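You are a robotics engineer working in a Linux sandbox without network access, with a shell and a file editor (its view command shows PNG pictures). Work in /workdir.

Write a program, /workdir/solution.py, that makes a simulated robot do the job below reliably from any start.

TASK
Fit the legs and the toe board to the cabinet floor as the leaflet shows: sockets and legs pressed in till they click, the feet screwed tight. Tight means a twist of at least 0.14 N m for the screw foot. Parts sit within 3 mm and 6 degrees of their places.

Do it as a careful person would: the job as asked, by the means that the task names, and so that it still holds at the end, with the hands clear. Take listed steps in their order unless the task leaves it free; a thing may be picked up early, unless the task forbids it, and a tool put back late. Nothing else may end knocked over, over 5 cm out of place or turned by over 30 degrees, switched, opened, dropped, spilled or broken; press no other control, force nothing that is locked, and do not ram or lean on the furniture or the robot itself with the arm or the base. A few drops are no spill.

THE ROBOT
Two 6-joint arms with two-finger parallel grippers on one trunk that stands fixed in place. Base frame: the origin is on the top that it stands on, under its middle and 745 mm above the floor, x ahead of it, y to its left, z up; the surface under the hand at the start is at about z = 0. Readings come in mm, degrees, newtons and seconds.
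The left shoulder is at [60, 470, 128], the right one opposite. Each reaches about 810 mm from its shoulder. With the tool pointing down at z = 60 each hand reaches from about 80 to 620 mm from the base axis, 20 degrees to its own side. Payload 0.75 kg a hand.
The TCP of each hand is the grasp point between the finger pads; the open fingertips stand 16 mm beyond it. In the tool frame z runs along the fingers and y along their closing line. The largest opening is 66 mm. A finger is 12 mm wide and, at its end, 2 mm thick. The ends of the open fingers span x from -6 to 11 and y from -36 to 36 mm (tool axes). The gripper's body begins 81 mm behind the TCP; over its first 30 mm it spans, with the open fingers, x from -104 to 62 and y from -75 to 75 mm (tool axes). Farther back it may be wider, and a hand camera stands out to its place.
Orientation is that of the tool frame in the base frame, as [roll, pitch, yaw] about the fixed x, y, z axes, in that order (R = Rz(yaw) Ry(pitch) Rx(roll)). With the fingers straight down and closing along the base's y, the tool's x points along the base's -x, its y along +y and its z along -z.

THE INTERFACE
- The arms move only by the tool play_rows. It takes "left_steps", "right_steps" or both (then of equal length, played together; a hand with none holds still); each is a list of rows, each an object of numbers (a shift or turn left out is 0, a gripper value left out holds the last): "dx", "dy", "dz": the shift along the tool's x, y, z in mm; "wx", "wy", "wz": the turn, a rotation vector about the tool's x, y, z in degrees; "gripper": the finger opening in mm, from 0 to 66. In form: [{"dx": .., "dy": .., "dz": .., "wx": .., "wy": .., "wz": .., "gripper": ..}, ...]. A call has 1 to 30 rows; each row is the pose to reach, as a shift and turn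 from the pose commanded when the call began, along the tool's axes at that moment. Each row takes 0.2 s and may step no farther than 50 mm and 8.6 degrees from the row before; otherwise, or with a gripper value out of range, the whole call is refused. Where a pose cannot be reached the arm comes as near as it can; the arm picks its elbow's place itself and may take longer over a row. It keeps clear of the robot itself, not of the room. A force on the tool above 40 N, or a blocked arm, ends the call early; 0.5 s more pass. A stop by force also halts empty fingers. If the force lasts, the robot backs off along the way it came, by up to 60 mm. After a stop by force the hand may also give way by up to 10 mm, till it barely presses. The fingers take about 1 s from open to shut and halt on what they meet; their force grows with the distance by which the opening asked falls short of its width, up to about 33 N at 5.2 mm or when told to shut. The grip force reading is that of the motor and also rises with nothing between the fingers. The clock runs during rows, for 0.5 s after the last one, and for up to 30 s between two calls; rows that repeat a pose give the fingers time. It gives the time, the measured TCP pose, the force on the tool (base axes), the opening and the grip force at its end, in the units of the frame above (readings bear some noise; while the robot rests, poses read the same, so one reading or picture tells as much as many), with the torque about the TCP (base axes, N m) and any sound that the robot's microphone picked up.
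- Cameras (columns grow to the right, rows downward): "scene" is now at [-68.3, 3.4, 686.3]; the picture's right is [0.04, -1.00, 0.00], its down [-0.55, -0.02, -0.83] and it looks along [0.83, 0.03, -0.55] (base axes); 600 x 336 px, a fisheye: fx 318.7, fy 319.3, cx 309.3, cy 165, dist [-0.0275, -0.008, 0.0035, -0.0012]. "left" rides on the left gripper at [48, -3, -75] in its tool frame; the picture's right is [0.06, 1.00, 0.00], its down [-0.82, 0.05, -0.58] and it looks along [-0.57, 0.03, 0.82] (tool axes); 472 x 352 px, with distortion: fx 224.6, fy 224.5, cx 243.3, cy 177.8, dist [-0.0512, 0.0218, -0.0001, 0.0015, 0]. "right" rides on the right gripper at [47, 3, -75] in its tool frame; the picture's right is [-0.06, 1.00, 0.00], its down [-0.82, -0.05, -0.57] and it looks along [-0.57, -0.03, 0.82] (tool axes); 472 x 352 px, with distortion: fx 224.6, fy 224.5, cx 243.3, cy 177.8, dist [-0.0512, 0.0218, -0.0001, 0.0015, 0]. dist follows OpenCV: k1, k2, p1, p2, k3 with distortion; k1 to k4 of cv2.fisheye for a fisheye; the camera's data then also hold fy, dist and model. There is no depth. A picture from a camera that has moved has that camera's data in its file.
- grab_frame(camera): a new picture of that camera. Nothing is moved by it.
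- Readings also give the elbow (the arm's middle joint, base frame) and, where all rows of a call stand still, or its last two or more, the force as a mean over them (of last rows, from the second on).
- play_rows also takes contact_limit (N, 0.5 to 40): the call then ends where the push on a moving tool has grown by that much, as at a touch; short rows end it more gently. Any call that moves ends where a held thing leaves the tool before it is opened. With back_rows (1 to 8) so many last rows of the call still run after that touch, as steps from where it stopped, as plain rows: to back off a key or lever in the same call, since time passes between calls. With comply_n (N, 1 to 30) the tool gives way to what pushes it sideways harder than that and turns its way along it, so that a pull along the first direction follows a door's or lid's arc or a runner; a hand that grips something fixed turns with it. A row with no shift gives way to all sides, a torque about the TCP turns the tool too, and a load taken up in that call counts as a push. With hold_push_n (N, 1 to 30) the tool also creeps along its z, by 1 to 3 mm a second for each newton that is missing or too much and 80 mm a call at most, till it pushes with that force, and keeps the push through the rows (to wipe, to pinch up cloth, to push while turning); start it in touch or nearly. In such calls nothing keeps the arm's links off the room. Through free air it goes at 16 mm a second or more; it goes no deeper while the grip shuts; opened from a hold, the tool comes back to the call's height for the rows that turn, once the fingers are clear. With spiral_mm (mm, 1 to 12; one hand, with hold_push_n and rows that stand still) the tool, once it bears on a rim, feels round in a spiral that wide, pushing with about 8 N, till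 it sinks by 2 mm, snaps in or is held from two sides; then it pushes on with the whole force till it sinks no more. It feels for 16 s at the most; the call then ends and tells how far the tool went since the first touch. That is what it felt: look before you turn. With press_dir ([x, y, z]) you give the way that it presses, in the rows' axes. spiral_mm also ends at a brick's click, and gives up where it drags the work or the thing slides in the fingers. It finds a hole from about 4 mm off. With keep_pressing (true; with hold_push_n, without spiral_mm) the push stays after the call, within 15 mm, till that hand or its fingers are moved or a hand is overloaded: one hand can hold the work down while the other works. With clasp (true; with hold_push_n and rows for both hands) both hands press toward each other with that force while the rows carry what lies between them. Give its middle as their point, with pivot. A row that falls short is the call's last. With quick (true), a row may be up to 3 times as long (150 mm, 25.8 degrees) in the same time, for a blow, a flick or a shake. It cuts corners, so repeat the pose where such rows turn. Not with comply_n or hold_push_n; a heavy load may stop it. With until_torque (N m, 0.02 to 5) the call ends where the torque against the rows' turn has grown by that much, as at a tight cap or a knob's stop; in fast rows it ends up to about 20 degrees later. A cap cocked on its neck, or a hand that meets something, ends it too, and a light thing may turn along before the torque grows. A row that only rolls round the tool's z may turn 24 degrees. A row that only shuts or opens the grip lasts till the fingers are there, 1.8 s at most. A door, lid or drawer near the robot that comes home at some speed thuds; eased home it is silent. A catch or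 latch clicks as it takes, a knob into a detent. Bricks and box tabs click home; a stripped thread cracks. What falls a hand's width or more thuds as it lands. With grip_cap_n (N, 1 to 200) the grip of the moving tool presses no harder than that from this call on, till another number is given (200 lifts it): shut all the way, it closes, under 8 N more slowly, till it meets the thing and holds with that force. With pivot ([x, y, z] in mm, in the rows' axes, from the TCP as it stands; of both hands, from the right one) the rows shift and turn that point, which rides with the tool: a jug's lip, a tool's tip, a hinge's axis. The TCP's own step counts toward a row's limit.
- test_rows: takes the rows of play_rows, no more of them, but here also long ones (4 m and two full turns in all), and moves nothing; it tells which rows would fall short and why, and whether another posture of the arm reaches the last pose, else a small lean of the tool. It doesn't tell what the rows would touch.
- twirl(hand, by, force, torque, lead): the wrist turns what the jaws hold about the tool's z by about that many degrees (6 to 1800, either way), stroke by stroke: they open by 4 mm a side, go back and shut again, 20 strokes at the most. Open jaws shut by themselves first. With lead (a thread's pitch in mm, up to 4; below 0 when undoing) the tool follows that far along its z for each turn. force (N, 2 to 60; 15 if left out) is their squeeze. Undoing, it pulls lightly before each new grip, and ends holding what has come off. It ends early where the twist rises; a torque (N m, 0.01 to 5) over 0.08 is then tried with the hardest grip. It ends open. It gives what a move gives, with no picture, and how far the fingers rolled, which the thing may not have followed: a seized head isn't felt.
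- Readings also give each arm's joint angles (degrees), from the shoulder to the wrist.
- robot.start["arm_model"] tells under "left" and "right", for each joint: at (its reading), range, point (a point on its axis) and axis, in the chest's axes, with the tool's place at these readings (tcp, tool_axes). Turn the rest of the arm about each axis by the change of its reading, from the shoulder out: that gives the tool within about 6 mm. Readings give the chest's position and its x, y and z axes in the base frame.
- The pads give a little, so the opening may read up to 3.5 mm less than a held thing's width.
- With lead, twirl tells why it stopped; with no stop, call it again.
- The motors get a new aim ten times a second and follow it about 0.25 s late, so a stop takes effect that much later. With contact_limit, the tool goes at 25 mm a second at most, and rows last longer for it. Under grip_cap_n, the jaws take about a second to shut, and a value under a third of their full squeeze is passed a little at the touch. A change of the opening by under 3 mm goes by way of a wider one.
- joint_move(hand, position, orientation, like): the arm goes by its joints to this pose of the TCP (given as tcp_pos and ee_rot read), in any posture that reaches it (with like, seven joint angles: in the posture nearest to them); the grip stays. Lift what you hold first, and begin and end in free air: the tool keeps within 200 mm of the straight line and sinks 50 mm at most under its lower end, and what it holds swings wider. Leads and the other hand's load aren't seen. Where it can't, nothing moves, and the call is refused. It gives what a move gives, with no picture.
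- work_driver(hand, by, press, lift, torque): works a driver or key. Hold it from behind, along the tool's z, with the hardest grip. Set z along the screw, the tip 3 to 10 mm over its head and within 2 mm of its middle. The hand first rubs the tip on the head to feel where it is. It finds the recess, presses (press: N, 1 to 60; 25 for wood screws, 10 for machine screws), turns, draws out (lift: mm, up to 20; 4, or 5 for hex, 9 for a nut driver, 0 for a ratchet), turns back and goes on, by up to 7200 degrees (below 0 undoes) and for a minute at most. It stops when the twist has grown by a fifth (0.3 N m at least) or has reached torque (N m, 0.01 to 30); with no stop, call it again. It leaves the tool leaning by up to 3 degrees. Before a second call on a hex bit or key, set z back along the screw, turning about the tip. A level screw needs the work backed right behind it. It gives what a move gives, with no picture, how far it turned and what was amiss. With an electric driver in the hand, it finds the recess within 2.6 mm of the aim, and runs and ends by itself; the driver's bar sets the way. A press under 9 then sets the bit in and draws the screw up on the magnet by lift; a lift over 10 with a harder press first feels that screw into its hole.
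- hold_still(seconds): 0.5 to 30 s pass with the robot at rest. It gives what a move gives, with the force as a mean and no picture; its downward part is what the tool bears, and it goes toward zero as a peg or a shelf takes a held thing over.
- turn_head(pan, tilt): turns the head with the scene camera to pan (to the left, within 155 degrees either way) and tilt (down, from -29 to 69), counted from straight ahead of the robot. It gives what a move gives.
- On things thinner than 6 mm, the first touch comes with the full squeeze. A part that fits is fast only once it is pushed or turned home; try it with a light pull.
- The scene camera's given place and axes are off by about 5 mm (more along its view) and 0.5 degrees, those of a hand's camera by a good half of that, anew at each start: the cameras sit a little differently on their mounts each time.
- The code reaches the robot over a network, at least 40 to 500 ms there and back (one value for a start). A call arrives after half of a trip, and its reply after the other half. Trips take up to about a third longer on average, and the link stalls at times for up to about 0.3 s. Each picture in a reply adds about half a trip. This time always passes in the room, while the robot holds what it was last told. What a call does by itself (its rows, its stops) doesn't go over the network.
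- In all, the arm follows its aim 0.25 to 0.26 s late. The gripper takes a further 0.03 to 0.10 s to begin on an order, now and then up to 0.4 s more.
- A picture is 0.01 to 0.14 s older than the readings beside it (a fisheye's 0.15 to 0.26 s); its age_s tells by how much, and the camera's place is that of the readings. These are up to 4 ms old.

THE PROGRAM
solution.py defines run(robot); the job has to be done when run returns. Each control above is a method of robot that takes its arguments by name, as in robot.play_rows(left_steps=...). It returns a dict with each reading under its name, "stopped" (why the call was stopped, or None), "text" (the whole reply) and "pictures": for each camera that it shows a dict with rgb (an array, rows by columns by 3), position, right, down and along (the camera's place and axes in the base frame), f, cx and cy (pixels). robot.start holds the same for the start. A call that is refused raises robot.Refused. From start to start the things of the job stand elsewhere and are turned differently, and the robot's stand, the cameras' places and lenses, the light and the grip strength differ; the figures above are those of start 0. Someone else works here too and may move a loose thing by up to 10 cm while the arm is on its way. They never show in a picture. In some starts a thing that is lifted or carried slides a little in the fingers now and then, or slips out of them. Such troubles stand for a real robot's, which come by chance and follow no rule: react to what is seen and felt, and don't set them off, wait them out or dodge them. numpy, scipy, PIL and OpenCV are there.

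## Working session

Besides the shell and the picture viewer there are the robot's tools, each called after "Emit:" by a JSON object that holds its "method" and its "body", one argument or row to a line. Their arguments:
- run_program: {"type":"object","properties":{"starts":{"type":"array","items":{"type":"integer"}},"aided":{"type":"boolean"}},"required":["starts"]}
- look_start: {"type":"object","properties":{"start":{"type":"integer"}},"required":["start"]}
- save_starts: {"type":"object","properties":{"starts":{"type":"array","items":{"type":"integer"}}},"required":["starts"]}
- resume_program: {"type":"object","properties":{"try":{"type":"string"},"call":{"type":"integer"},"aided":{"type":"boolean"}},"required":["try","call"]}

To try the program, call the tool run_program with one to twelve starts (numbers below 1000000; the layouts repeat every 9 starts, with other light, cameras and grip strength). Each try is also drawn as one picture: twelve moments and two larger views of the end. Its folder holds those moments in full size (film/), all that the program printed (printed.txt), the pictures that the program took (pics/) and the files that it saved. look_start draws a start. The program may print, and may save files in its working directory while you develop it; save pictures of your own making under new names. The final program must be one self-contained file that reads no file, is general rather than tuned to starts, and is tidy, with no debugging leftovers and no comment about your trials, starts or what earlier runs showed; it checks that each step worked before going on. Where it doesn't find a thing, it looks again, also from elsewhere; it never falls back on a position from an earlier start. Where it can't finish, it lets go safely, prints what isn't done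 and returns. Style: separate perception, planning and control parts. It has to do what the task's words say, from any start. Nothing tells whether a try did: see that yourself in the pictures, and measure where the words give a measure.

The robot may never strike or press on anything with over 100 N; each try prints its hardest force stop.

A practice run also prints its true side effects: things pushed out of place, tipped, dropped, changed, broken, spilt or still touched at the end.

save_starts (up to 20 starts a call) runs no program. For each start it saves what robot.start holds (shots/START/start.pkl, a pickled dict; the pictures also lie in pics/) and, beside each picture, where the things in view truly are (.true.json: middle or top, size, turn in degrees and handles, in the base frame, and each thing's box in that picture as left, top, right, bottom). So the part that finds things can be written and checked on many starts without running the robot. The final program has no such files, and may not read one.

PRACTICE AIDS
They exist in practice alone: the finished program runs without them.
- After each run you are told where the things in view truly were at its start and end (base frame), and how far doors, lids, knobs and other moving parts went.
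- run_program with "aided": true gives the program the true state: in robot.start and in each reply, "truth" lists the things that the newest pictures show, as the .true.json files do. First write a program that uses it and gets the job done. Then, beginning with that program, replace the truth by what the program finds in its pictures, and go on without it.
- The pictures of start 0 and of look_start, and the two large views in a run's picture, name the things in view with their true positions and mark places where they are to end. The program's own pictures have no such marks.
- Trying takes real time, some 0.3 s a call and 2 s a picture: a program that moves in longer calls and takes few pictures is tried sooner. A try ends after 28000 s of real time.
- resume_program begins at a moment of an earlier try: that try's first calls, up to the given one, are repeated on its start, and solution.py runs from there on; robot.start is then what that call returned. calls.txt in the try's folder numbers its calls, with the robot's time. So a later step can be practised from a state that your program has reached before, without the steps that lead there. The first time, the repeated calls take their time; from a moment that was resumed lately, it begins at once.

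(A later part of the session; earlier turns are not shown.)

Emit:
{"method": "run_program", "body": {
  "starts": [621,634,647,651,664,668,681,685,698,702,715,728],
  "aided": true
}}

```text
start 621: the program ran to its end; ended at 607 s after 301 calls; force stops 0; side effects: none; picture: runs/020_start621/film.png
truly, at the start (base frame, mm): toe clip middle [439.0, -150.0, 31.0], turned 90.0 degrees; toe clip middle [439.0, -235.0, 31.0], turned 90.0 degrees; short toe board middle [520.0, 435.0, 52.0], turned 180.0 degrees; leg socket middle [635.0, -150.0, 33.0], turned 90.0 degrees; cabinet leg middle [637.0, 280.0, 46.0], turned 90.0 degrees; screw foot middle [637.0, 358.0, 32.0], turned 90.0 degrees; leg socket middle [550.0, -150.0, 33.0], turned 90.0 degrees; cabinet leg middle [559.0, 280.0, 46.0], turned 90.0 degrees; screw foot middle [559.0, 358.0, 32.0], turned 90.0 degrees; leg socket middle [635.0, -235.0, 33.0], turned 90.0 degrees; cabinet leg middle [481.0, 280.0, 46.0], turned 90.0 degrees; screw foot middle [481.0, 358.0, 32.0], turned 90.0 degrees; leg socket middle [550.0, -235.0, 33.0], turned 90.0 degrees; cabinet leg middle [403.0, 280.0, 46.0], turned 90.0 degrees; screw foot middle [403.0, 358.0, 32.0], turned 90.0 degrees; legs leaflet middle [174.0, 25.0, 133.0], turned 90.0 degrees
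truly, at the end (base frame, mm): toe clip middle [439.0, -150.0, 31.0], turned 90.0 degrees; toe clip middle [439.0, -235.0, 31.0], turned 90.0 degrees; short toe board middle [520.0, 435.0, 52.0], turned 180.0 degrees; leg socket middle [605.0, -34.0, 38.0], turned 119.0 degrees; cabinet leg middle [474.0, -35.0, 68.0], turned 60.0 degrees; screw foot middle [637.0, 358.0, 32.0], turned 90.0 degrees; leg socket middle [605.0, 175.0, 38.0], turned 132.0 degrees; cabinet leg middle [475.0, 176.0, 68.0], turned -75.0 degrees; screw foot middle [560.0, 359.0, 32.0], turned 88.0 degrees; leg socket middle [474.0, -35.0, 38.0], turned 131.0 degrees; cabinet leg middle [605.0, 175.0, 68.0], turned 115.0 degrees; screw foot middle [481.0, 358.0, 32.0], turned 90.0 degrees; leg socket middle [475.0, 176.0, 38.0], turned 127.0 degrees; cabinet leg middle [605.0, -34.0, 69.0], turned 65.0 degrees; screw foot middle [403.0, 358.0, 32.0], turned 90.0 degrees
socket 2 True 126
socket 0 True 206
socket 3 True 254
socket 1 True 292
trouble: dropped on purpose
leg 3 True 392
leg 1 True 435
trouble: dropped on purpose
leg 2 True 509
trouble: dropped on purpose
leg 0 True 599
cpu 37 time 606.8 calls 301

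start 634: the program ran to its end; ended at 492 s after 280 calls; force stops 0; side effects: none; picture: runs/020_start634/film.png
truly, at the start (base frame, mm): toe clip middle [439.0, -150.0, 31.0], turned 90.0 degrees; toe clip middle [439.0, -235.0, 31.0], turned 90.0 degrees; short toe board middle [520.0, 435.0, 52.0], turned 180.0 degrees; leg socket middle [635.0, -150.0, 33.0], turned 90.0 degrees; cabinet leg middle [637.0, 280.0, 46.0], turned 90.0 degrees; screw foot middle [637.0, 358.0, 32.0], turned 90.0 degrees; leg socket middle [550.0, -150.0, 33.0], turned 90.0 degrees; cabinet leg middle [559.0, 280.0, 46.0], turned 90.0 degrees; screw foot middle [559.0, 358.0, 32.0], turned 90.0 degrees; leg socket middle [635.0, -235.0, 33.0], turned 90.0 degrees; cabinet leg middle [481.0, 280.0, 46.0], turned 90.0 degrees; screw foot middle [481.0, 358.0, 32.0], turned 90.0 degrees; leg socket middle [550.0, -235.0, 33.0], turned 90.0 degrees; cabinet leg middle [403.0, 280.0, 46.0], turned 90.0 degrees; screw foot middle [403.0, 358.0, 32.0], turned 90.0 degrees; legs leaflet middle [179.0, 61.0, 133.0], turned 88.0 degrees
truly, at the end (base frame, mm): toe clip middle [459.0, 176.0, 49.0], turned 90.0 degrees; toe clip middle [459.0, -34.0, 49.0], turned 90.0 degrees; short toe board middle [520.0, 435.0, 52.0], turned 180.0 degrees; leg socket middle [604.0, -35.0, 38.0], turned 118.0 degrees; cabinet leg middle [474.0, -34.0, 68.0], turned 51.0 degrees; screw foot middle [637.0, 358.0, 32.0], turned 90.0 degrees; leg socket middle [475.0, 176.0, 38.0], turned 111.0 degrees; cabinet leg middle [475.0, 176.0, 68.0], turned 80.0 degrees; screw foot middle [559.0, 358.0, 32.0], turned 90.0 degrees; leg socket middle [605.0, 175.0, 38.0], turned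 150.0 degrees; cabinet leg middle [605.0, 175.0, 68.0], turned 90.0 degrees; screw foot middle [481.0, 358.0, 32.0], turned 90.0 degrees; leg socket middle [474.0, -34.0, 38.0], turned 97.0 degrees; cabinet leg middle [604.0, -35.0, 68.0], turned -11.0 degrees; screw foot middle [403.0, 358.0, 32.0], turned 90.0 degrees
socket 2 True 109
socket 0 True 169
socket 3 True 204
socket 1 True 232
leg 3 True 268
leg 1 True 299
leg 2 True 326
leg 0 True 349
trouble: dropped on purpose
clip 0 True 455
clip 1 True 486
cpu 37 time 492.4 calls 280

start 647: the program ran to its end; ended at 598 s after 297 calls; force stops 0; side effects: none; picture: runs/020_start647/film.png
truly, at the start (base frame, mm): toe clip middle [439.0, -150.0, 31.0], turned 90.0 degrees; toe clip middle [439.0, -235.0, 31.0], turned 90.0 degrees; short toe board middle [520.0, 435.0, 52.0], turned 180.0 degrees; leg socket middle [635.0, -150.0, 33.0], turned 90.0 degrees; cabinet leg middle [637.0, 280.0, 46.0], turned 90.0 degrees; screw foot middle [637.0, 358.0, 32.0], turned 90.0 degrees; leg socket middle [550.0, -150.0, 33.0], turned 90.0 degrees; cabinet leg middle [559.0, 280.0, 46.0], turned 90.0 degrees; screw foot middle [559.0, 358.0, 32.0], turned 90.0 degrees; leg socket middle [635.0, -235.0, 33.0], turned 90.0 degrees; cabinet leg middle [481.0, 280.0, 46.0], turned 90.0 degrees; screw foot middle [481.0, 358.0, 32.0], turned 90.0 degrees; leg socket middle [550.0, -235.0, 33.0], turned 90.0 degrees; cabinet leg middle [403.0, 280.0, 46.0], turned 90.0 degrees; screw foot middle [403.0, 358.0, 32.0], turned 90.0 degrees
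truly, at the end (base frame, mm): toe clip middle [439.0, -150.0, 31.0], turned 90.0 degrees; toe clip middle [439.0, -235.0, 31.0], turned 90.0 degrees; short toe board middle [520.0, 435.0, 52.0], turned 180.0 degrees; leg socket middle [605.0, -34.0, 38.0], turned 119.0 degrees; cabinet leg middle [475.0, -34.0, 68.0], turned 165.0 degrees; screw foot middle [637.0, 358.0, 32.0], turned 90.0 degrees; leg socket middle [475.0, 176.0, 38.0], turned 128.0 degrees; cabinet leg middle [606.0, 175.0, 69.0], turned 78.0 degrees; screw foot middle [559.0, 358.0, 32.0], turned 90.0 degrees; leg socket middle [605.0, 175.0, 38.0], turned 152.0 degrees; cabinet leg middle [475.0, 176.0, 68.0], turned -81.0 degrees; screw foot middle [481.0, 358.0, 32.0], turned 90.0 degrees; leg socket middle [475.0, -34.0, 38.0], turned 123.0 degrees; cabinet leg middle [605.0, -35.0, 68.0], turned -114.0 degrees; screw foot middle [403.0, 358.0, 32.0], turned 90.0 degrees
socket 2 True 119
socket 0 True 195
socket 3 True 235
socket 1 True 274
trouble: dropped on purpose
leg 3 True 364
trouble: dropped on purpose
leg 1 True 483
leg 2 True 520
trouble: dropped on purpose
leg 0 True 590
cpu 42 time 597.5 calls 297

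start 651: the program ran to its end; ended at 548 s after 300 calls; force stops 0; side effects: none; picture: runs/020_start651/film.png
truly, at the start (base frame, mm): toe clip middle [439.0, -150.0, 31.0], turned 90.0 degrees; toe clip middle [439.0, -235.0, 31.0], turned 90.0 degrees; short toe board middle [520.0, 435.0, 52.0], turned 180.0 degrees; leg socket middle [635.0, -150.0, 33.0], turned 90.0 degrees; cabinet leg middle [637.0, 280.0, 46.0], turned 90.0 degrees; screw foot middle [637.0, 358.0, 32.0], turned 90.0 degrees; leg socket middle [550.0, -150.0, 33.0], turned 90.0 degrees; cabinet leg middle [559.0, 280.0, 46.0], turned 90.0 degrees; screw foot middle [559.0, 358.0, 32.0], turned 90.0 degrees; leg socket middle [635.0, -235.0, 33.0], turned 90.0 degrees; cabinet leg middle [481.0, 280.0, 46.0], turned 90.0 degrees; screw foot middle [481.0, 358.0, 32.0], turned 90.0 degrees; leg socket middle [550.0, -235.0, 33.0], turned 90.0 degrees; cabinet leg middle [403.0, 280.0, 46.0], turned 90.0 degrees; screw foot middle [403.0, 358.0, 32.0], turned 90.0 degrees; legs leaflet middle [176.0, -11.0, 133.0], turned 89.0 degrees
truly, at the end (base frame, mm): toe clip middle [459.0, 175.0, 49.0], turned 91.0 degrees; toe clip middle [459.0, -34.0, 49.0], turned 90.0 degrees; short toe board middle [520.0, 435.0, 52.0], turned 180.0 degrees; leg socket middle [604.0, -35.0, 38.0], turned 73.0 degrees; cabinet leg middle [474.0, -34.0, 68.0], turned 70.0 degrees; screw foot middle [637.0, 358.0, 32.0], turned 90.0 degrees; leg socket middle [474.0, 175.0, 38.0], turned 120.0 degrees; cabinet leg middle [604.0, 175.0, 68.0], turned 85.0 degrees; screw foot middle [559.0, 358.0, 32.0], turned 90.0 degrees; leg socket middle [474.0, -35.0, 38.0], turned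 114.0 degrees; cabinet leg middle [474.0, 175.0, 68.0], turned 101.0 degrees; screw foot middle [481.0, 358.0, 32.0], turned 90.0 degrees; leg socket middle [604.0, 175.0, 38.0], turned 153.0 degrees; cabinet leg middle [604.0, -34.0, 69.0], turned -10.0 degrees; screw foot middle [403.0, 358.0, 32.0], turned 90.0 degrees
socket 2 True 112
socket 0 True 180
socket 3 True 221
socket 1 True 254
leg 3 True 295
leg 1 True 324
leg 2 True 352
leg 0 True 375
trouble: dropped on purpose
clip 0 True 463
trouble: dropped on purpose
clip 1 True 543
cpu 54 time 548.0 calls 300

start 664: the program ran to its end; ended at 604 s after 333 calls; force stops 0; side effects: none; picture: runs/020_start664/film.png
truly, at the start (base frame, mm): toe clip middle [439.0, -150.0, 31.0], turned 90.0 degrees; toe clip middle [439.0, -235.0, 31.0], turned 90.0 degrees; short toe board middle [520.0, 435.0, 52.0], turned 180.0 degrees; leg socket middle [635.0, -150.0, 33.0], turned 90.0 degrees; cabinet leg middle [637.0, 280.0, 46.0], turned 90.0 degrees; screw foot middle [637.0, 358.0, 32.0], turned 90.0 degrees; leg socket middle [550.0, -150.0, 33.0], turned 90.0 degrees; cabinet leg middle [559.0, 280.0, 46.0], turned 90.0 degrees; screw foot middle [559.0, 358.0, 32.0], turned 90.0 degrees; leg socket middle [635.0, -235.0, 33.0], turned 90.0 degrees; cabinet leg middle [481.0, 280.0, 46.0], turned 90.0 degrees; screw foot middle [481.0, 358.0, 32.0], turned 90.0 degrees; leg socket middle [550.0, -235.0, 33.0], turned 90.0 degrees; cabinet leg middle [403.0, 280.0, 46.0], turned 90.0 degrees; screw foot middle [403.0, 358.0, 32.0], turned 90.0 degrees
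truly, at the end (base frame, mm): toe clip middle [439.0, -150.0, 31.0], turned 90.0 degrees; toe clip middle [439.0, -235.0, 31.0], turned 90.0 degrees; short toe board middle [520.0, 435.0, 52.0], turned 180.0 degrees; leg socket middle [604.0, -36.0, 38.0], turned 108.0 degrees; cabinet leg middle [474.0, -35.0, 68.0], turned 60.0 degrees; screw foot middle [474.0, -35.0, 111.0], turned 20.0 degrees; leg socket middle [604.0, 174.0, 38.0], turned 151.0 degrees; cabinet leg middle [604.0, 174.0, 68.0], turned 100.0 degrees; screw foot middle [474.0, 175.0, 111.0], turned 20.0 degrees; leg socket middle [474.0, -36.0, 38.0], turned 112.0 degrees; cabinet leg middle [474.0, 175.0, 68.0], turned 110.0 degrees; screw foot middle [604.0, 174.0, 111.0], turned 117.0 degrees; leg socket middle [474.0, 174.0, 38.0], turned 123.0 degrees; cabinet leg middle [604.0, -36.0, 68.0], turned -10.0 degrees; screw foot middle [605.0, -35.0, 111.0], turned 30.0 degrees
socket 2 True 110
socket 0 True 175
socket 3 True 210
socket 1 True 238
leg 3 True 278
leg 1 True 313
leg 2 True 339
leg 0 True 363
trouble: the left arm cannot reach [598. -31. 163.]
foot 3 True 421
foot 1 True 457
trouble: dropped on purpose
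foot 2 True 569
foot 0 True 599
cpu 37 time 603.9 calls 333

start 668: the program ran to its end; ended at 588 s after 262 calls; force stops 0; side effects: none; picture: runs/020_start668/film.png
truly, at the start (base frame, mm): toe clip middle [439.0, -150.0, 31.0], turned 90.0 degrees; toe clip middle [439.0, -235.0, 31.0], turned 90.0 degrees; short toe board middle [520.0, 435.0, 52.0], turned 180.0 degrees; leg socket middle [635.0, -150.0, 33.0], turned 90.0 degrees; cabinet leg middle [637.0, 280.0, 46.0], turned 90.0 degrees; screw foot middle [637.0, 358.0, 32.0], turned 90.0 degrees; leg socket middle [550.0, -150.0, 33.0], turned 90.0 degrees; cabinet leg middle [559.0, 280.0, 46.0], turned 90.0 degrees; screw foot middle [559.0, 358.0, 32.0], turned 90.0 degrees; leg socket middle [635.0, -235.0, 33.0], turned 90.0 degrees; cabinet leg middle [481.0, 280.0, 46.0], turned 90.0 degrees; screw foot middle [481.0, 358.0, 32.0], turned 90.0 degrees; leg socket middle [550.0, -235.0, 33.0], turned 90.0 degrees; cabinet leg middle [403.0, 280.0, 46.0], turned 90.0 degrees; screw foot middle [403.0, 358.0, 32.0], turned 90.0 degrees; legs leaflet middle [177.0, 20.0, 133.0], turned 89.0 degrees
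truly, at the end (base frame, mm): toe clip middle [439.0, -150.0, 31.0], turned 90.0 degrees; toe clip middle [439.0, -235.0, 31.0], turned 90.0 degrees; short toe board middle [520.0, 435.0, 52.0], turned 180.0 degrees; leg socket middle [475.0, 174.0, 38.0], turned 125.0 degrees; cabinet leg middle [475.0, -36.0, 68.0], turned 59.0 degrees; screw foot middle [637.0, 359.0, 32.0], turned 89.0 degrees; leg socket middle [475.0, -36.0, 38.0], turned 121.0 degrees; cabinet leg middle [606.0, 174.0, 69.0], turned 80.0 degrees; screw foot middle [559.0, 358.0, 32.0], turned 90.0 degrees; leg socket middle [605.0, -36.0, 38.0], turned 89.0 degrees; cabinet leg middle [608.0, 321.0, 28.0], turned 88.0 degrees; screw foot middle [481.0, 358.0, 32.0], turned 90.0 degrees; leg socket middle [606.0, 174.0, 38.0], turned 161.0 degrees; cabinet leg middle [605.0, -36.0, 68.0], turned -5.0 degrees; screw foot middle [403.0, 358.0, 32.0], turned 90.0 degrees
socket 2 True 126
socket 0 True 196
socket 3 True 234
socket 1 True 264
trouble: dropped on purpose
leg 3 True 357
leg 1 True 400
trouble: dropped on purpose
leg 2 True 480
trouble: no leg can be brought to its place
trouble: no leg can be brought to its place
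trouble: no leg can be brought to its place
trouble: no leg can be brought to its place
trouble: no leg can be brought to its place
trouble: no leg can be brought to its place
trouble: no leg can be brought to its place
trouble: no leg can be brought to its place
trouble: no leg can be brought to its place
leg 0 False 588
cpu 120 time 587.5 calls 262

start 681: the program ran to its end; ended at 632 s after 301 calls; force stops 0; side effects: none; picture: runs/020_start681/film.png
truly, at the start (base frame, mm): toe clip middle [439.0, -150.0, 31.0], turned 90.0 degrees; toe clip middle [439.0, -235.0, 31.0], turned 90.0 degrees; short toe board middle [520.0, 435.0, 52.0], turned -180.0 degrees; leg socket middle [635.0, -150.0, 33.0], turned 90.0 degrees; cabinet leg middle [637.0, 280.0, 46.0], turned 90.0 degrees; screw foot middle [637.0, 358.0, 32.0], turned 90.0 degrees; leg socket middle [550.0, -150.0, 33.0], turned 90.0 degrees; cabinet leg middle [559.0, 280.0, 46.0], turned 90.0 degrees; screw foot middle [559.0, 358.0, 32.0], turned 90.0 degrees; leg socket middle [635.0, -235.0, 33.0], turned 90.0 degrees; cabinet leg middle [481.0, 280.0, 46.0], turned 90.0 degrees; screw foot middle [481.0, 358.0, 32.0], turned 90.0 degrees; leg socket middle [550.0, -235.0, 33.0], turned 90.0 degrees; cabinet leg middle [403.0, 280.0, 46.0], turned 90.0 degrees; screw foot middle [403.0, 358.0, 32.0], turned 90.0 degrees
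truly, at the end (base frame, mm): toe clip middle [459.0, 176.0, 49.0], turned 90.0 degrees; toe clip middle [458.0, -34.0, 49.0], turned 90.0 degrees; short toe board middle [520.0, 435.0, 52.0], turned 180.0 degrees; leg socket middle [604.0, -35.0, 38.0], turned 112.0 degrees; cabinet leg middle [474.0, -35.0, 68.0], turned 60.0 degrees; screw foot middle [637.0, 358.0, 32.0], turned 90.0 degrees; leg socket middle [474.0, -35.0, 38.0], turned 120.0 degrees; cabinet leg middle [604.0, 175.0, 68.0], turned 54.0 degrees; screw foot middle [559.0, 358.0, 32.0], turned 90.0 degrees; leg socket middle [604.0, 175.0, 38.0], turned 141.0 degrees; cabinet leg middle [605.0, -35.0, 69.0], turned 60.0 degrees; screw foot middle [481.0, 358.0, 32.0], turned 90.0 degrees; leg socket middle [474.0, 175.0, 38.0], turned 30.0 degrees; cabinet leg middle [474.0, 175.0, 68.0], turned 105.0 degrees; screw foot middle [403.0, 358.0, 32.0], turned 90.0 degrees
socket 2 True 128
socket 0 True 172
socket 3 True 212
socket 1 True 254
leg 3 True 332
leg 1 True 411
leg 2 True 449
leg 0 True 484
trouble: dropped on purpose
clip 0 True 583
clip 1 True 625
cpu 43 time 631.7 calls 301

start 685: the program ran to its end; ended at 517 s after 220 calls; force stops 0; side effects: none; picture: runs/020_start685/film.png
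truly, at the start (base frame, mm): toe clip middle [439.0, -150.0, 31.0], turned 90.0 degrees; toe clip middle [439.0, -235.0, 31.0], turned 90.0 degrees; short toe board middle [520.0, 435.0, 52.0], turned 180.0 degrees; leg socket middle [635.0, -150.0, 33.0], turned 90.0 degrees; cabinet leg middle [637.0, 280.0, 46.0], turned 90.0 degrees; screw foot middle [637.0, 358.0, 32.0], turned 90.0 degrees; leg socket middle [550.0, -150.0, 33.0], turned 90.0 degrees; cabinet leg middle [559.0, 280.0, 46.0], turned 90.0 degrees; screw foot middle [559.0, 358.0, 32.0], turned 90.0 degrees; leg socket middle [635.0, -235.0, 33.0], turned 90.0 degrees; cabinet leg middle [481.0, 280.0, 46.0], turned 90.0 degrees; screw foot middle [481.0, 358.0, 32.0], turned 90.0 degrees; leg socket middle [550.0, -235.0, 33.0], turned 90.0 degrees; cabinet leg middle [403.0, 280.0, 46.0], turned 90.0 degrees; screw foot middle [403.0, 358.0, 32.0], turned 90.0 degrees; legs leaflet middle [176.0, 58.0, 133.0], turned 93.0 degrees
truly, at the end (base frame, mm): toe clip middle [439.0, -150.0, 31.0], turned 90.0 degrees; toe clip middle [439.0, -235.0, 31.0], turned 90.0 degrees; short toe board middle [520.0, 435.0, 52.0], turned 180.0 degrees; leg socket middle [605.0, -35.0, 37.0], turned 85.0 degrees; cabinet leg middle [637.0, 280.0, 46.0], turned 90.0 degrees; screw foot middle [637.0, 358.0, 32.0], turned 90.0 degrees; leg socket middle [474.0, 175.0, 38.0], turned 149.0 degrees; cabinet leg middle [559.0, 280.0, 46.0], turned 90.0 degrees; screw foot middle [559.0, 358.0, 32.0], turned 90.0 degrees; leg socket middle [672.0, -14.0, 37.0], turned -50.0 degrees; cabinet leg middle [481.0, 280.0, 46.0], turned 90.0 degrees; screw foot middle [481.0, 358.0, 32.0], turned 90.0 degrees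; leg socket middle [604.0, 175.0, 38.0], turned 62.0 degrees; cabinet leg middle [403.0, 280.0, 46.0], turned 90.0 degrees; screw foot middle [403.0, 358.0, 32.0], turned 90.0 degrees
trouble: dropped on purpose
socket 2 True 137
trouble: dropped on purpose
trouble: the socket is not to be seen at [604.   5.  43.]
trouble: dropped on purpose
socket 0 True 330
trouble: dropped on purpose
socket 3 True 428
trouble: no socket can be brought to its place
trouble: no socket can be brought to its place
trouble: no socket can be brought to its place
trouble: no socket can be brought to its place
trouble: no socket can be brought to its place
trouble: no socket can be brought to its place
trouble: no socket can be brought to its place
trouble: no socket can be brought to its place
trouble: no socket can be brought to its place
socket 1 False 517
cpu 120 time 516.7 calls 220

start 698: the program ran to its end; ended at 871 s after 464 calls; force stops 1, the hardest at 40 N; side effects: none; picture: runs/020_start698/film.png
truly, at the start (base frame, mm): toe clip middle [439.0, -150.0, 31.0], turned 90.0 degrees; toe clip middle [439.0, -235.0, 31.0], turned 90.0 degrees; short toe board middle [520.0, 435.0, 52.0], turned 180.0 degrees; leg socket middle [635.0, -150.0, 33.0], turned 90.0 degrees; cabinet leg middle [637.0, 280.0, 46.0], turned 90.0 degrees; screw foot middle [637.0, 358.0, 32.0], turned 90.0 degrees; leg socket middle [550.0, -150.0, 33.0], turned 90.0 degrees; cabinet leg middle [559.0, 280.0, 46.0], turned 90.0 degrees; screw foot middle [559.0, 358.0, 32.0], turned 90.0 degrees; leg socket middle [635.0, -235.0, 33.0], turned 90.0 degrees; cabinet leg middle [481.0, 280.0, 46.0], turned 90.0 degrees; screw foot middle [481.0, 358.0, 32.0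], turned 90.0 degrees; leg socket middle [550.0, -235.0, 33.0], turned 90.0 degrees; cabinet leg middle [403.0, 280.0, 46.0], turned 90.0 degrees; screw foot middle [403.0, 358.0, 32.0], turned 90.0 degrees; cabinet floor panel middle [520.0, 70.0, 21.0], turned 90.0 degrees
truly, at the end (base frame, mm): toe clip middle [439.0, -150.0, 31.0], turned 90.0 degrees; toe clip middle [439.0, -235.0, 31.0], turned 90.0 degrees; short toe board middle [520.0, 435.0, 52.0], turned 180.0 degrees; leg socket middle [475.0, 175.0, 38.0], turned 128.0 degrees; cabinet leg middle [604.0, -35.0, 68.0], turned 128.0 degrees; screw foot middle [475.0, -35.0, 111.0], turned 125.0 degrees; leg socket middle [605.0, 174.0, 38.0], turned 139.0 degrees; cabinet leg middle [475.0, -35.0, 68.0], turned 30.0 degrees; screw foot middle [605.0, 175.0, 111.0], turned -27.0 degrees; leg socket middle [604.0, -36.0, 38.0], turned 88.0 degrees; cabinet leg middle [605.0, 174.0, 68.0], turned 90.0 degrees; screw foot middle [475.0, 175.0, 111.0], turned 38.0 degrees; leg socket middle [475.0, -35.0, 38.0], turned 122.0 degrees; cabinet leg middle [475.0, 175.0, 68.0], turned 69.0 degrees; screw foot middle [604.0, -35.0, 111.0], turned -61.0 degrees
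socket 2 True 105
socket 0 True 167
socket 3 True 204
socket 1 True 233
leg 3 True 270
leg 1 True 302
leg 2 True 330
leg 0 True 359
trouble: dropped on purpose
trouble: the left arm stopped in row 3 (left hand): the force on the tool passed its limit at 40 N (the readings are from after the stop); the commanded pose is now the measured one
foot 3 True 593
trouble: dropped on purpose
foot 1 True 701
trouble: dropped on purpose
foot 2 True 811
trouble: dropped on purpose
foot 0 True 866
cpu 79 time 870.7 calls 464

start 702: the program ran to its end; ended at 500 s after 281 calls; force stops 0; side effects: none; picture: runs/020_start702/film.png
truly, at the start (base frame, mm): toe clip middle [439.0, -150.0, 31.0], turned 90.0 degrees; toe clip middle [439.0, -235.0, 31.0], turned 90.0 degrees; short toe board middle [520.0, 435.0, 52.0], turned 180.0 degrees; leg socket middle [635.0, -150.0, 33.0], turned 90.0 degrees; cabinet leg middle [637.0, 280.0, 46.0], turned 90.0 degrees; screw foot middle [637.0, 358.0, 32.0], turned 90.0 degrees; leg socket middle [550.0, -150.0, 33.0], turned 90.0 degrees; cabinet leg middle [559.0, 280.0, 46.0], turned 90.0 degrees; screw foot middle [559.0, 358.0, 32.0], turned 90.0 degrees; leg socket middle [635.0, -235.0, 33.0], turned 90.0 degrees; cabinet leg middle [481.0, 280.0, 46.0], turned 90.0 degrees; screw foot middle [481.0, 358.0, 32.0], turned 90.0 degrees; leg socket middle [550.0, -235.0, 33.0], turned 90.0 degrees; cabinet leg middle [403.0, 280.0, 46.0], turned 90.0 degrees; screw foot middle [403.0, 358.0, 32.0], turned 90.0 degrees; legs leaflet middle [174.0, 25.0, 133.0], turned 90.0 degrees
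truly, at the end (base frame, mm): toe clip middle [439.0, -150.0, 31.0], turned 90.0 degrees; toe clip middle [439.0, -235.0, 31.0], turned 90.0 degrees; short toe board middle [520.0, 435.0, 52.0], turned 180.0 degrees; leg socket middle [604.0, -35.0, 38.0], turned 120.0 degrees; cabinet leg middle [474.0, -34.0, 68.0], turned 60.0 degrees; screw foot middle [637.0, 358.0, 32.0], turned 90.0 degrees; leg socket middle [604.0, 175.0, 38.0], turned 150.0 degrees; cabinet leg middle [474.0, 175.0, 68.0], turned 85.0 degrees; screw foot middle [559.0, 358.0, 32.0], turned 90.0 degrees; leg socket middle [474.0, -35.0, 38.0], turned 112.0 degrees; cabinet leg middle [604.0, 175.0, 68.0], turned 88.0 degrees; screw foot middle [481.0, 358.0, 32.0], turned 90.0 degrees; leg socket middle [474.0, 175.0, 38.0], turned 132.0 degrees; cabinet leg middle [604.0, -34.0, 68.0], turned -18.0 degrees; screw foot middle [403.0, 358.0, 32.0], turned 90.0 degrees
socket 2 True 114
socket 0 True 180
socket 3 True 215
socket 1 True 244
trouble: dropped on purpose
leg 3 True 348
leg 1 True 377
trouble: dropped on purpose
leg 2 True 435
trouble: dropped on purpose
leg 0 True 496
cpu 38 time 500.2 calls 281

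start 715: the program ran to its end; ended at 691 s after 356 calls; force stops 0; side effects: none; picture: runs/020_start715/film.png
truly, at the start (base frame, mm): toe clip middle [439.0, -150.0, 31.0], turned 90.0 degrees; toe clip middle [439.0, -235.0, 31.0], turned 90.0 degrees; short toe board middle [520.0, 435.0, 52.0], turned 180.0 degrees; leg socket middle [635.0, -150.0, 33.0], turned 90.0 degrees; cabinet leg middle [637.0, 280.0, 46.0], turned 90.0 degrees; screw foot middle [637.0, 358.0, 32.0], turned 90.0 degrees; leg socket middle [550.0, -150.0, 33.0], turned 90.0 degrees; cabinet leg middle [559.0, 280.0, 46.0], turned 90.0 degrees; screw foot middle [559.0, 358.0, 32.0], turned 90.0 degrees; leg socket middle [635.0, -235.0, 33.0], turned 90.0 degrees; cabinet leg middle [481.0, 280.0, 46.0], turned 90.0 degrees; screw foot middle [481.0, 358.0, 32.0], turned 90.0 degrees; leg socket middle [550.0, -235.0, 33.0], turned 90.0 degrees; cabinet leg middle [403.0, 280.0, 46.0], turned 90.0 degrees; screw foot middle [403.0, 358.0, 32.0], turned 90.0 degrees; legs leaflet middle [179.0, 61.0, 133.0], turned 88.0 degrees
truly, at the end (base frame, mm): toe clip middle [459.0, 175.0, 49.0], turned 90.0 degrees; toe clip middle [459.0, -34.0, 49.0], turned 89.0 degrees; short toe board middle [520.0, 435.0, 52.0], turned 180.0 degrees; leg socket middle [604.0, -36.0, 38.0], turned 117.0 degrees; cabinet leg middle [475.0, 175.0, 68.0], turned 69.0 degrees; screw foot middle [637.0, 358.0, 32.0], turned 90.0 degrees; leg socket middle [475.0, 175.0, 38.0], turned 137.0 degrees; cabinet leg middle [474.0, -35.0, 68.0], turned 59.0 degrees; screw foot middle [559.0, 358.0, 32.0], turned 90.0 degrees; leg socket middle [474.0, -35.0, 38.0], turned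 122.0 degrees; cabinet leg middle [605.0, 174.0, 68.0], turned 90.0 degrees; screw foot middle [481.0, 358.0, 32.0], turned 90.0 degrees; leg socket middle [605.0, 174.0, 38.0], turned 138.0 degrees; cabinet leg middle [604.0, -36.0, 68.0], turned -11.0 degrees; screw foot middle [403.0, 358.0, 32.0], turned 90.0 degrees
socket 2 True 113
socket 0 True 174
socket 3 True 215
socket 1 True 245
leg 3 True 288
leg 1 True 319
leg 2 True 350
leg 0 True 375
trouble: dropped on purpose
clip 0 True 600
trouble: dropped on purpose
clip 1 True 685
cpu 115 time 690.7 calls 356

start 728: the program ran to its end; ended at 438 s after 227 calls; force stops 0; side effects: none; picture: runs/020_start728/film.png
truly, at the start (base frame, mm): toe clip middle [439.0, -150.0, 31.0], turned 90.0 degrees; toe clip middle [439.0, -235.0, 31.0], turned 90.0 degrees; short toe board middle [520.0, 435.0, 52.0], turned 180.0 degrees; leg socket middle [635.0, -150.0, 33.0], turned 90.0 degrees; cabinet leg middle [637.0, 280.0, 46.0], turned 90.0 degrees; screw foot middle [637.0, 358.0, 32.0], turned 90.0 degrees; leg socket middle [550.0, -150.0, 33.0], turned 90.0 degrees; cabinet leg middle [559.0, 280.0, 46.0], turned 90.0 degrees; screw foot middle [559.0, 358.0, 32.0], turned 90.0 degrees; leg socket middle [635.0, -235.0, 33.0], turned 90.0 degrees; cabinet leg middle [481.0, 280.0, 46.0], turned 90.0 degrees; screw foot middle [481.0, 358.0, 32.0], turned 90.0 degrees; leg socket middle [550.0, -235.0, 33.0], turned 90.0 degrees; cabinet leg middle [403.0, 280.0, 46.0], turned 90.0 degrees; screw foot middle [403.0, 358.0, 32.0], turned 90.0 degrees; legs leaflet middle [171.0, 172.0, 133.0], turned 90.0 degrees
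truly, at the end (base frame, mm): toe clip middle [439.0, -150.0, 31.0], turned 90.0 degrees; toe clip middle [439.0, -235.0, 31.0], turned 90.0 degrees; short toe board middle [520.0, 435.0, 52.0], turned 180.0 degrees; leg socket middle [635.0, -150.0, 33.0], turned 90.0 degrees; cabinet leg middle [475.0, -35.0, 69.0], turned -64.0 degrees; screw foot middle [637.0, 358.0, 32.0], turned 90.0 degrees; leg socket middle [550.0, -150.0, 33.0], turned 90.0 degrees; cabinet leg middle [559.0, 280.0, 46.0], turned 90.0 degrees; screw foot middle [559.0, 358.0, 32.0], turned 90.0 degrees; leg socket middle [635.0, -235.0, 33.0], turned 90.0 degrees; cabinet leg middle [481.0, 280.0, 46.0], turned 90.0 degrees; screw foot middle [481.0, 358.0, 32.0], turned 90.0 degrees; leg socket middle [474.0, -36.0, 37.0], turned -52.0 degrees; cabinet leg middle [403.0, 280.0, 46.0], turned 90.0 degrees; screw foot middle [475.0, -35.0, 103.0], turned -133.0 degrees; cabinet floor panel middle [519.0, 69.0, 21.0], turned 90.0 degrees
cpu 11 time 438.3 calls 227
```

```bash
cd /workdir/runs; tail -32 020_start728/trace.txt | cut -c1-230 | grep -v "settle>\|look>"; echo; grep -n -B12 -A10 '!!' 020_start664/trace.txt | cut -c1-200 | head -40
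```

```text
 187   390 bear> 8 miss [-0.4 -0.3 -1.1] z 31.8 F [-0.4 -0.2 11.6] w 39.2 []
 188   392 bear> 14 miss [-0.3 -0.1 -1.4] z 31.5 F [-1.5 -1.6 18.4] w 39.2 []
 189   393 bear> 20 miss [-0.9 -0.9 -1.8] z 31.1 F [ 0.5  1.  23.1] w 39.2 []
 190   394 bear> 26 miss [-1.8 -1.9 -1.9] z 31.0 F [-9.9 -9.7 25.2] w 39.2 []
 191   396 bear> 31 miss [-2.4 -2.7 -2.1] z 30.8 F [ -9.7 -11.7  29.8] w 39.2 []
 192   397 bear> 34 miss [-3.2 -3.5 -2.3] z 30.6 F [-12.9 -14.   30.9] w 39.1 []
 193   397 pressed pad [473.  -36.3  75.6] F [-12.9 -14.   30.9] [] [('leg', [474.0, -36.0, 67.0], -62.0, 0), ('soc', [474.0, -36.0, 37.0], -52.0, 0), ('foo', [474.0, -37.0, 101.0], -131.0, 0)]
 200   404 lift 10 pad [474.6 -35.   86.1] F [11.6 12.4  0.2] [] [('leg', [474.0, -36.0, 78.0], -62.0, 1), ('soc', [474.0, -36.0, 37.0], -52.0, 0), ('foo', [475.0, -36.0, 111.0], -131.0, 1)]
 201   406 bear> 1.0 miss [-0.6 -0.6  0.9] z 33.8 F [1.9 3.4 4.4] w 39.1 []
 202   407 bear> 3 miss [-0.7 -0.7 -0.5] z 32.4 F [2.9 2.7 6.3] w 39.1 []
 203   408 bear> 8 miss [-1.4 -1.1 -1.7] z 31.2 F [-6.4 -6.2  8.3] w 39.1 []
 204   410 bear> 14 miss [-1.6 -1.3 -1.9] z 31.0 F [-1.3 -1.9 16.4] w 39.1 []
 205   411 bear> 20 miss [-1.6 -1.3 -2.3] z 30.6 F [-2.5 -3.7 22.3] w 39.1 []
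 206   413 bear> 26 miss [-1.7 -1.3 -2.4] z 30.5 F [-8.6 -8.4 24.2] w 39.1 []
 207   414 bear> 31 miss [-1.6 -1.2 -2.7] z 30.2 F [-1.1 -2.1 31.6] w 39.0 []
 208   416 bear> 34 miss [-2.7 -1.7 -5.2] z 27.7 F [-2.  -3.5 32.6] w 38.5 []
 209   416 pressed pad [472.9 -35.9  72.7] F [-2.  -3.5 32.6] [] [('leg', [474.0, -36.0, 67.0], -63.0, 1), ('soc', [474.0, -36.0, 37.0], -52.0, 0), ('foo', [474.0, -36.0, 101.0], -132.0, 1)]
 212   420 lift 35 pad [473.8 -35.  114.1] F [-0.7  0.  -5.3] [] [('leg', [475.0, -36.0, 109.0], -62.0, 1), ('soc', [474.0, -36.0, 37.0], -52.0, 0), ('foo', [474.0, -36.0, 142.0], -132.0, 1)]
 213   422 bear> 1.0 miss [-0.4 -1.6 -2.9] z 54.1 F [2.7 3.3 3.5] w 38.4 []
 214   423 bear> 1.0 miss [-1.6 -1.9 -1.6] z 43.4 F [2.1 3.2 3.6] w 38.4 []
 215   424 bear> 1.0 miss [-1.4 -1.4 -3.3] z 29.6 F [-1.5 -1.3  2.6] w 38.4 []
 216   426 bear> 3 miss [-1.  -0.3 -4.5] z 28.4 F [-4.3 -3.2  3. ] w 38.4 []
 217   427 bear> 8 miss [-1.8 -0.5 -4.7] z 28.2 F [-7.5 -8.4  6.6] w 38.4 []
 218   428 bear> 14 miss [-2.3 -0.6 -4.9] z 28.0 F [-5.9 -7.3 14.4] w 38.4 []
 219   430 bear> 20 miss [-2.5 -0.8 -5. ] z 27.8 F [-8.3 -9.4 19.5] w 38.4 []
 220   431 bear> 26 miss [-2.3 -0.5 -5.3] z 27.6 F [-7.4 -8.2 24.7] w 38.4 []
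 221   432 bear> 31 miss [-2.5 -0.3 -6.9] z 26.0 F [ 2.   1.6 30.3] w 37.9 []
 222   434 bear> 34 miss [-3.1 -0.5 -7.5] z 25.4 F [ 6.2  7.  34.2] w 37.8 []
 223   434 pressed pad [473.4 -35.5  70.4] F [ 6.2  7.  34.2] [] [('leg', [474.0, -36.0, 67.0], -64.0, 0), ('soc', [474.0, -36.0, 37.0], -52.0, 0), ('foo', [474.0, -36.0, 101.0], -133.0, 0)]
 227   438 end pad [474.8 -34.  115.5] F [ 4.2  3.2 -3.9] [] [('leg', [475.0, -35.0, 69.0], -64.0, 0), ('soc', [474.0, -36.0, 37.0], -52.0, 0), ('foo', [475.0, -35.0, 103.0], -133.0, 0)]

148- 213   369   look> l [ 0.2  0.   0.1  0.  -0.  -0. ] sup 0.71/209 foot [403.1 358.   34.2] lean [-0.  0.] 0.74/120 est-true [ 0.1  0.  -0.2] true [403.0, 358.0, 32.0] y90.0 t0
149- 216   374   settle> [-0.8  0.6 -0.2]
150- 217   375  take_hold> w 45.1 miss [-1.3  0.3 -0.8]
151- 218   377  put_in [605. -35. 113.] tilt 54 daz 3
152- 220   382   look> l [-0.1  0.  -0.1 -0.  -0.  -0. ] sup 0.71/219 foot [606.9 -37.3 136.9] lean [-3.   1.5] 0.49/79 est-true [-0.   0.6  0.5] true [607.0, -38.0, 134.0] y30.0 t0 | leg [603.3 -34. 
153- 220   382     second opinion foot [606.4 -36.6 137.4] lean [-4.4  2.4] 0.59 est-true [-0.4  1.3  1. ] true [607.0, -38.0, 134.0] y30.0 t0
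154- 221   384   settle> [-0.4  0.1  1.3]
155- 222   386   bear> 2 miss [-0.  1.  3.] z 118.0 F [ 10.6 -11.9   0.8] w 45.1 []
156- 223   388   bear> 1.0 miss [-1.   1.1  5.4] z 118.4 F [-1.8  2.6 -2.6] w 45.1 []
157- 224   389   bear> 3 miss [-0.5  0.8 11.9] z 125.0 F [-3.1  3.8 -0.4] w 45.1 []
158- 225   391   bear> 6 miss [-1.4  1.5  4.9] z 117.9 F [-3.1  3.5  1.1] w 45.1 []
159- 226   392   bear> 12 miss [-0.7  1.9  0.7] z 113.7 F [ 3.2 -4.1  8.5] w 45.4 []
160: 228   395  !! put_in Trouble the left arm cannot reach [598. -31. 163.]
161- 228   395 free_hand left None w 64.0
162- 232   403   find> ['easel [172.8 137.3   0.1] lean [ 0. -0.] yaw 0.9 z1.00 sup 0.74']
163- 232   403  glance> easel [(array([172.8, 137.3,   0.1]), np.float64(0.74))] missing {}
164- 232   403  find> []
165- 232   403 take_stock> missing {} last foot [637.6 358.1  34. ] lean [-0. -0.] 0.75
166- 232   403 fit ==== foot 3
167- 232   403  reseat foot [604.8 -33.8 113.7] lean [-0.3 -0. ]
168- 232   403   take_hold right cost 1.4 foot [604.8 -33.8 113.7] lean [-0.3 -0. ] tilt 48 daz -9 pad [0. 0. 8.] op 64
169- 234   409    look> r [ 0.1  0.4  0.1 -0.   0.   0. ] sup 0.75/233 foot [605.3 -34.3 113.7] lean [0.2 0. ] 0.70/79 est-true [0.3 0.7 0.3] true [605.0, -35.0, 111.0] y30.0 t0
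170- 236   412    settle> [-0.2  0.1 -1.1]
--
183- 256   451   bear> 2 miss [ 0.   1.  -2.1] z 112.9 F [ 3.4 -4.   7.6] w 44.7 []
184- 257   452   bear> 1.0 miss [-0.4  1.1 -0. ] z 113.0 F [-3.4  5.6  4. ] w 44.7 []
185- 261   457   look> l [-0.  -0.2  0.1  0.   0.   0. ] sup 0.82/429 foot [474.7 -34.6 113.4] lean [-0.1  0.2] 0.79/119 est-true [0.7 0.4 0. ] true [474.0, -35.0, 111.0] y20.0 t0
186- 261   457 fit> ok
187- 261   457 fit ==== foot 2
188- 261   457  take_hold left cost 1.2 foot [481.3 357.7  34. ] lean [-0.  0.] tilt 24 daz 25 pad [-0. -0.  8.] op 64
189- 263   462   look> l [ 0.  -0.2  0.2  0.1 -0.   0. ] sup 0.86/206 foot [481.7 358.1  34. ] lean [0. 0.] 0.83/120 est-true [ 0.7  0.1 -0.4] true [481.0, 358.0, 32.0] y90.0 t0
190- 265   465   settle> [-0.1  0.8 -0.7]
191- 266   466  take_hold> w 44.7 miss [-0.5  0.9 -1.2]
192- 267   468  put_in [605. 175. 113.] tilt 24 daz -1
193- 270   473   DROPPED foot [580.4 246.6 146.6] ['thud']
194- 271   473      now [([474.0, -35.0, 111.0], 20.0, 0), ([559.0, 358.0, 32.0], 90.0, 0), ([612.0, 271.0, 29.0], 70.0, 180), ([605.0, -35.0, 111.0], 30.0, 0)]
195: 271   473  !! put_in Trouble dropped on purpose
196- 271   473 free_hand left foot [580.4 246.6 146.6] lean [-2.3  0.6] w 0.0
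197- 275   480  resync> True
198- 279   486   find> ['easel [172.7 137.1   0.1] lean [ 0. -0.] yaw 0.9 z1.00 sup 0.74']
```

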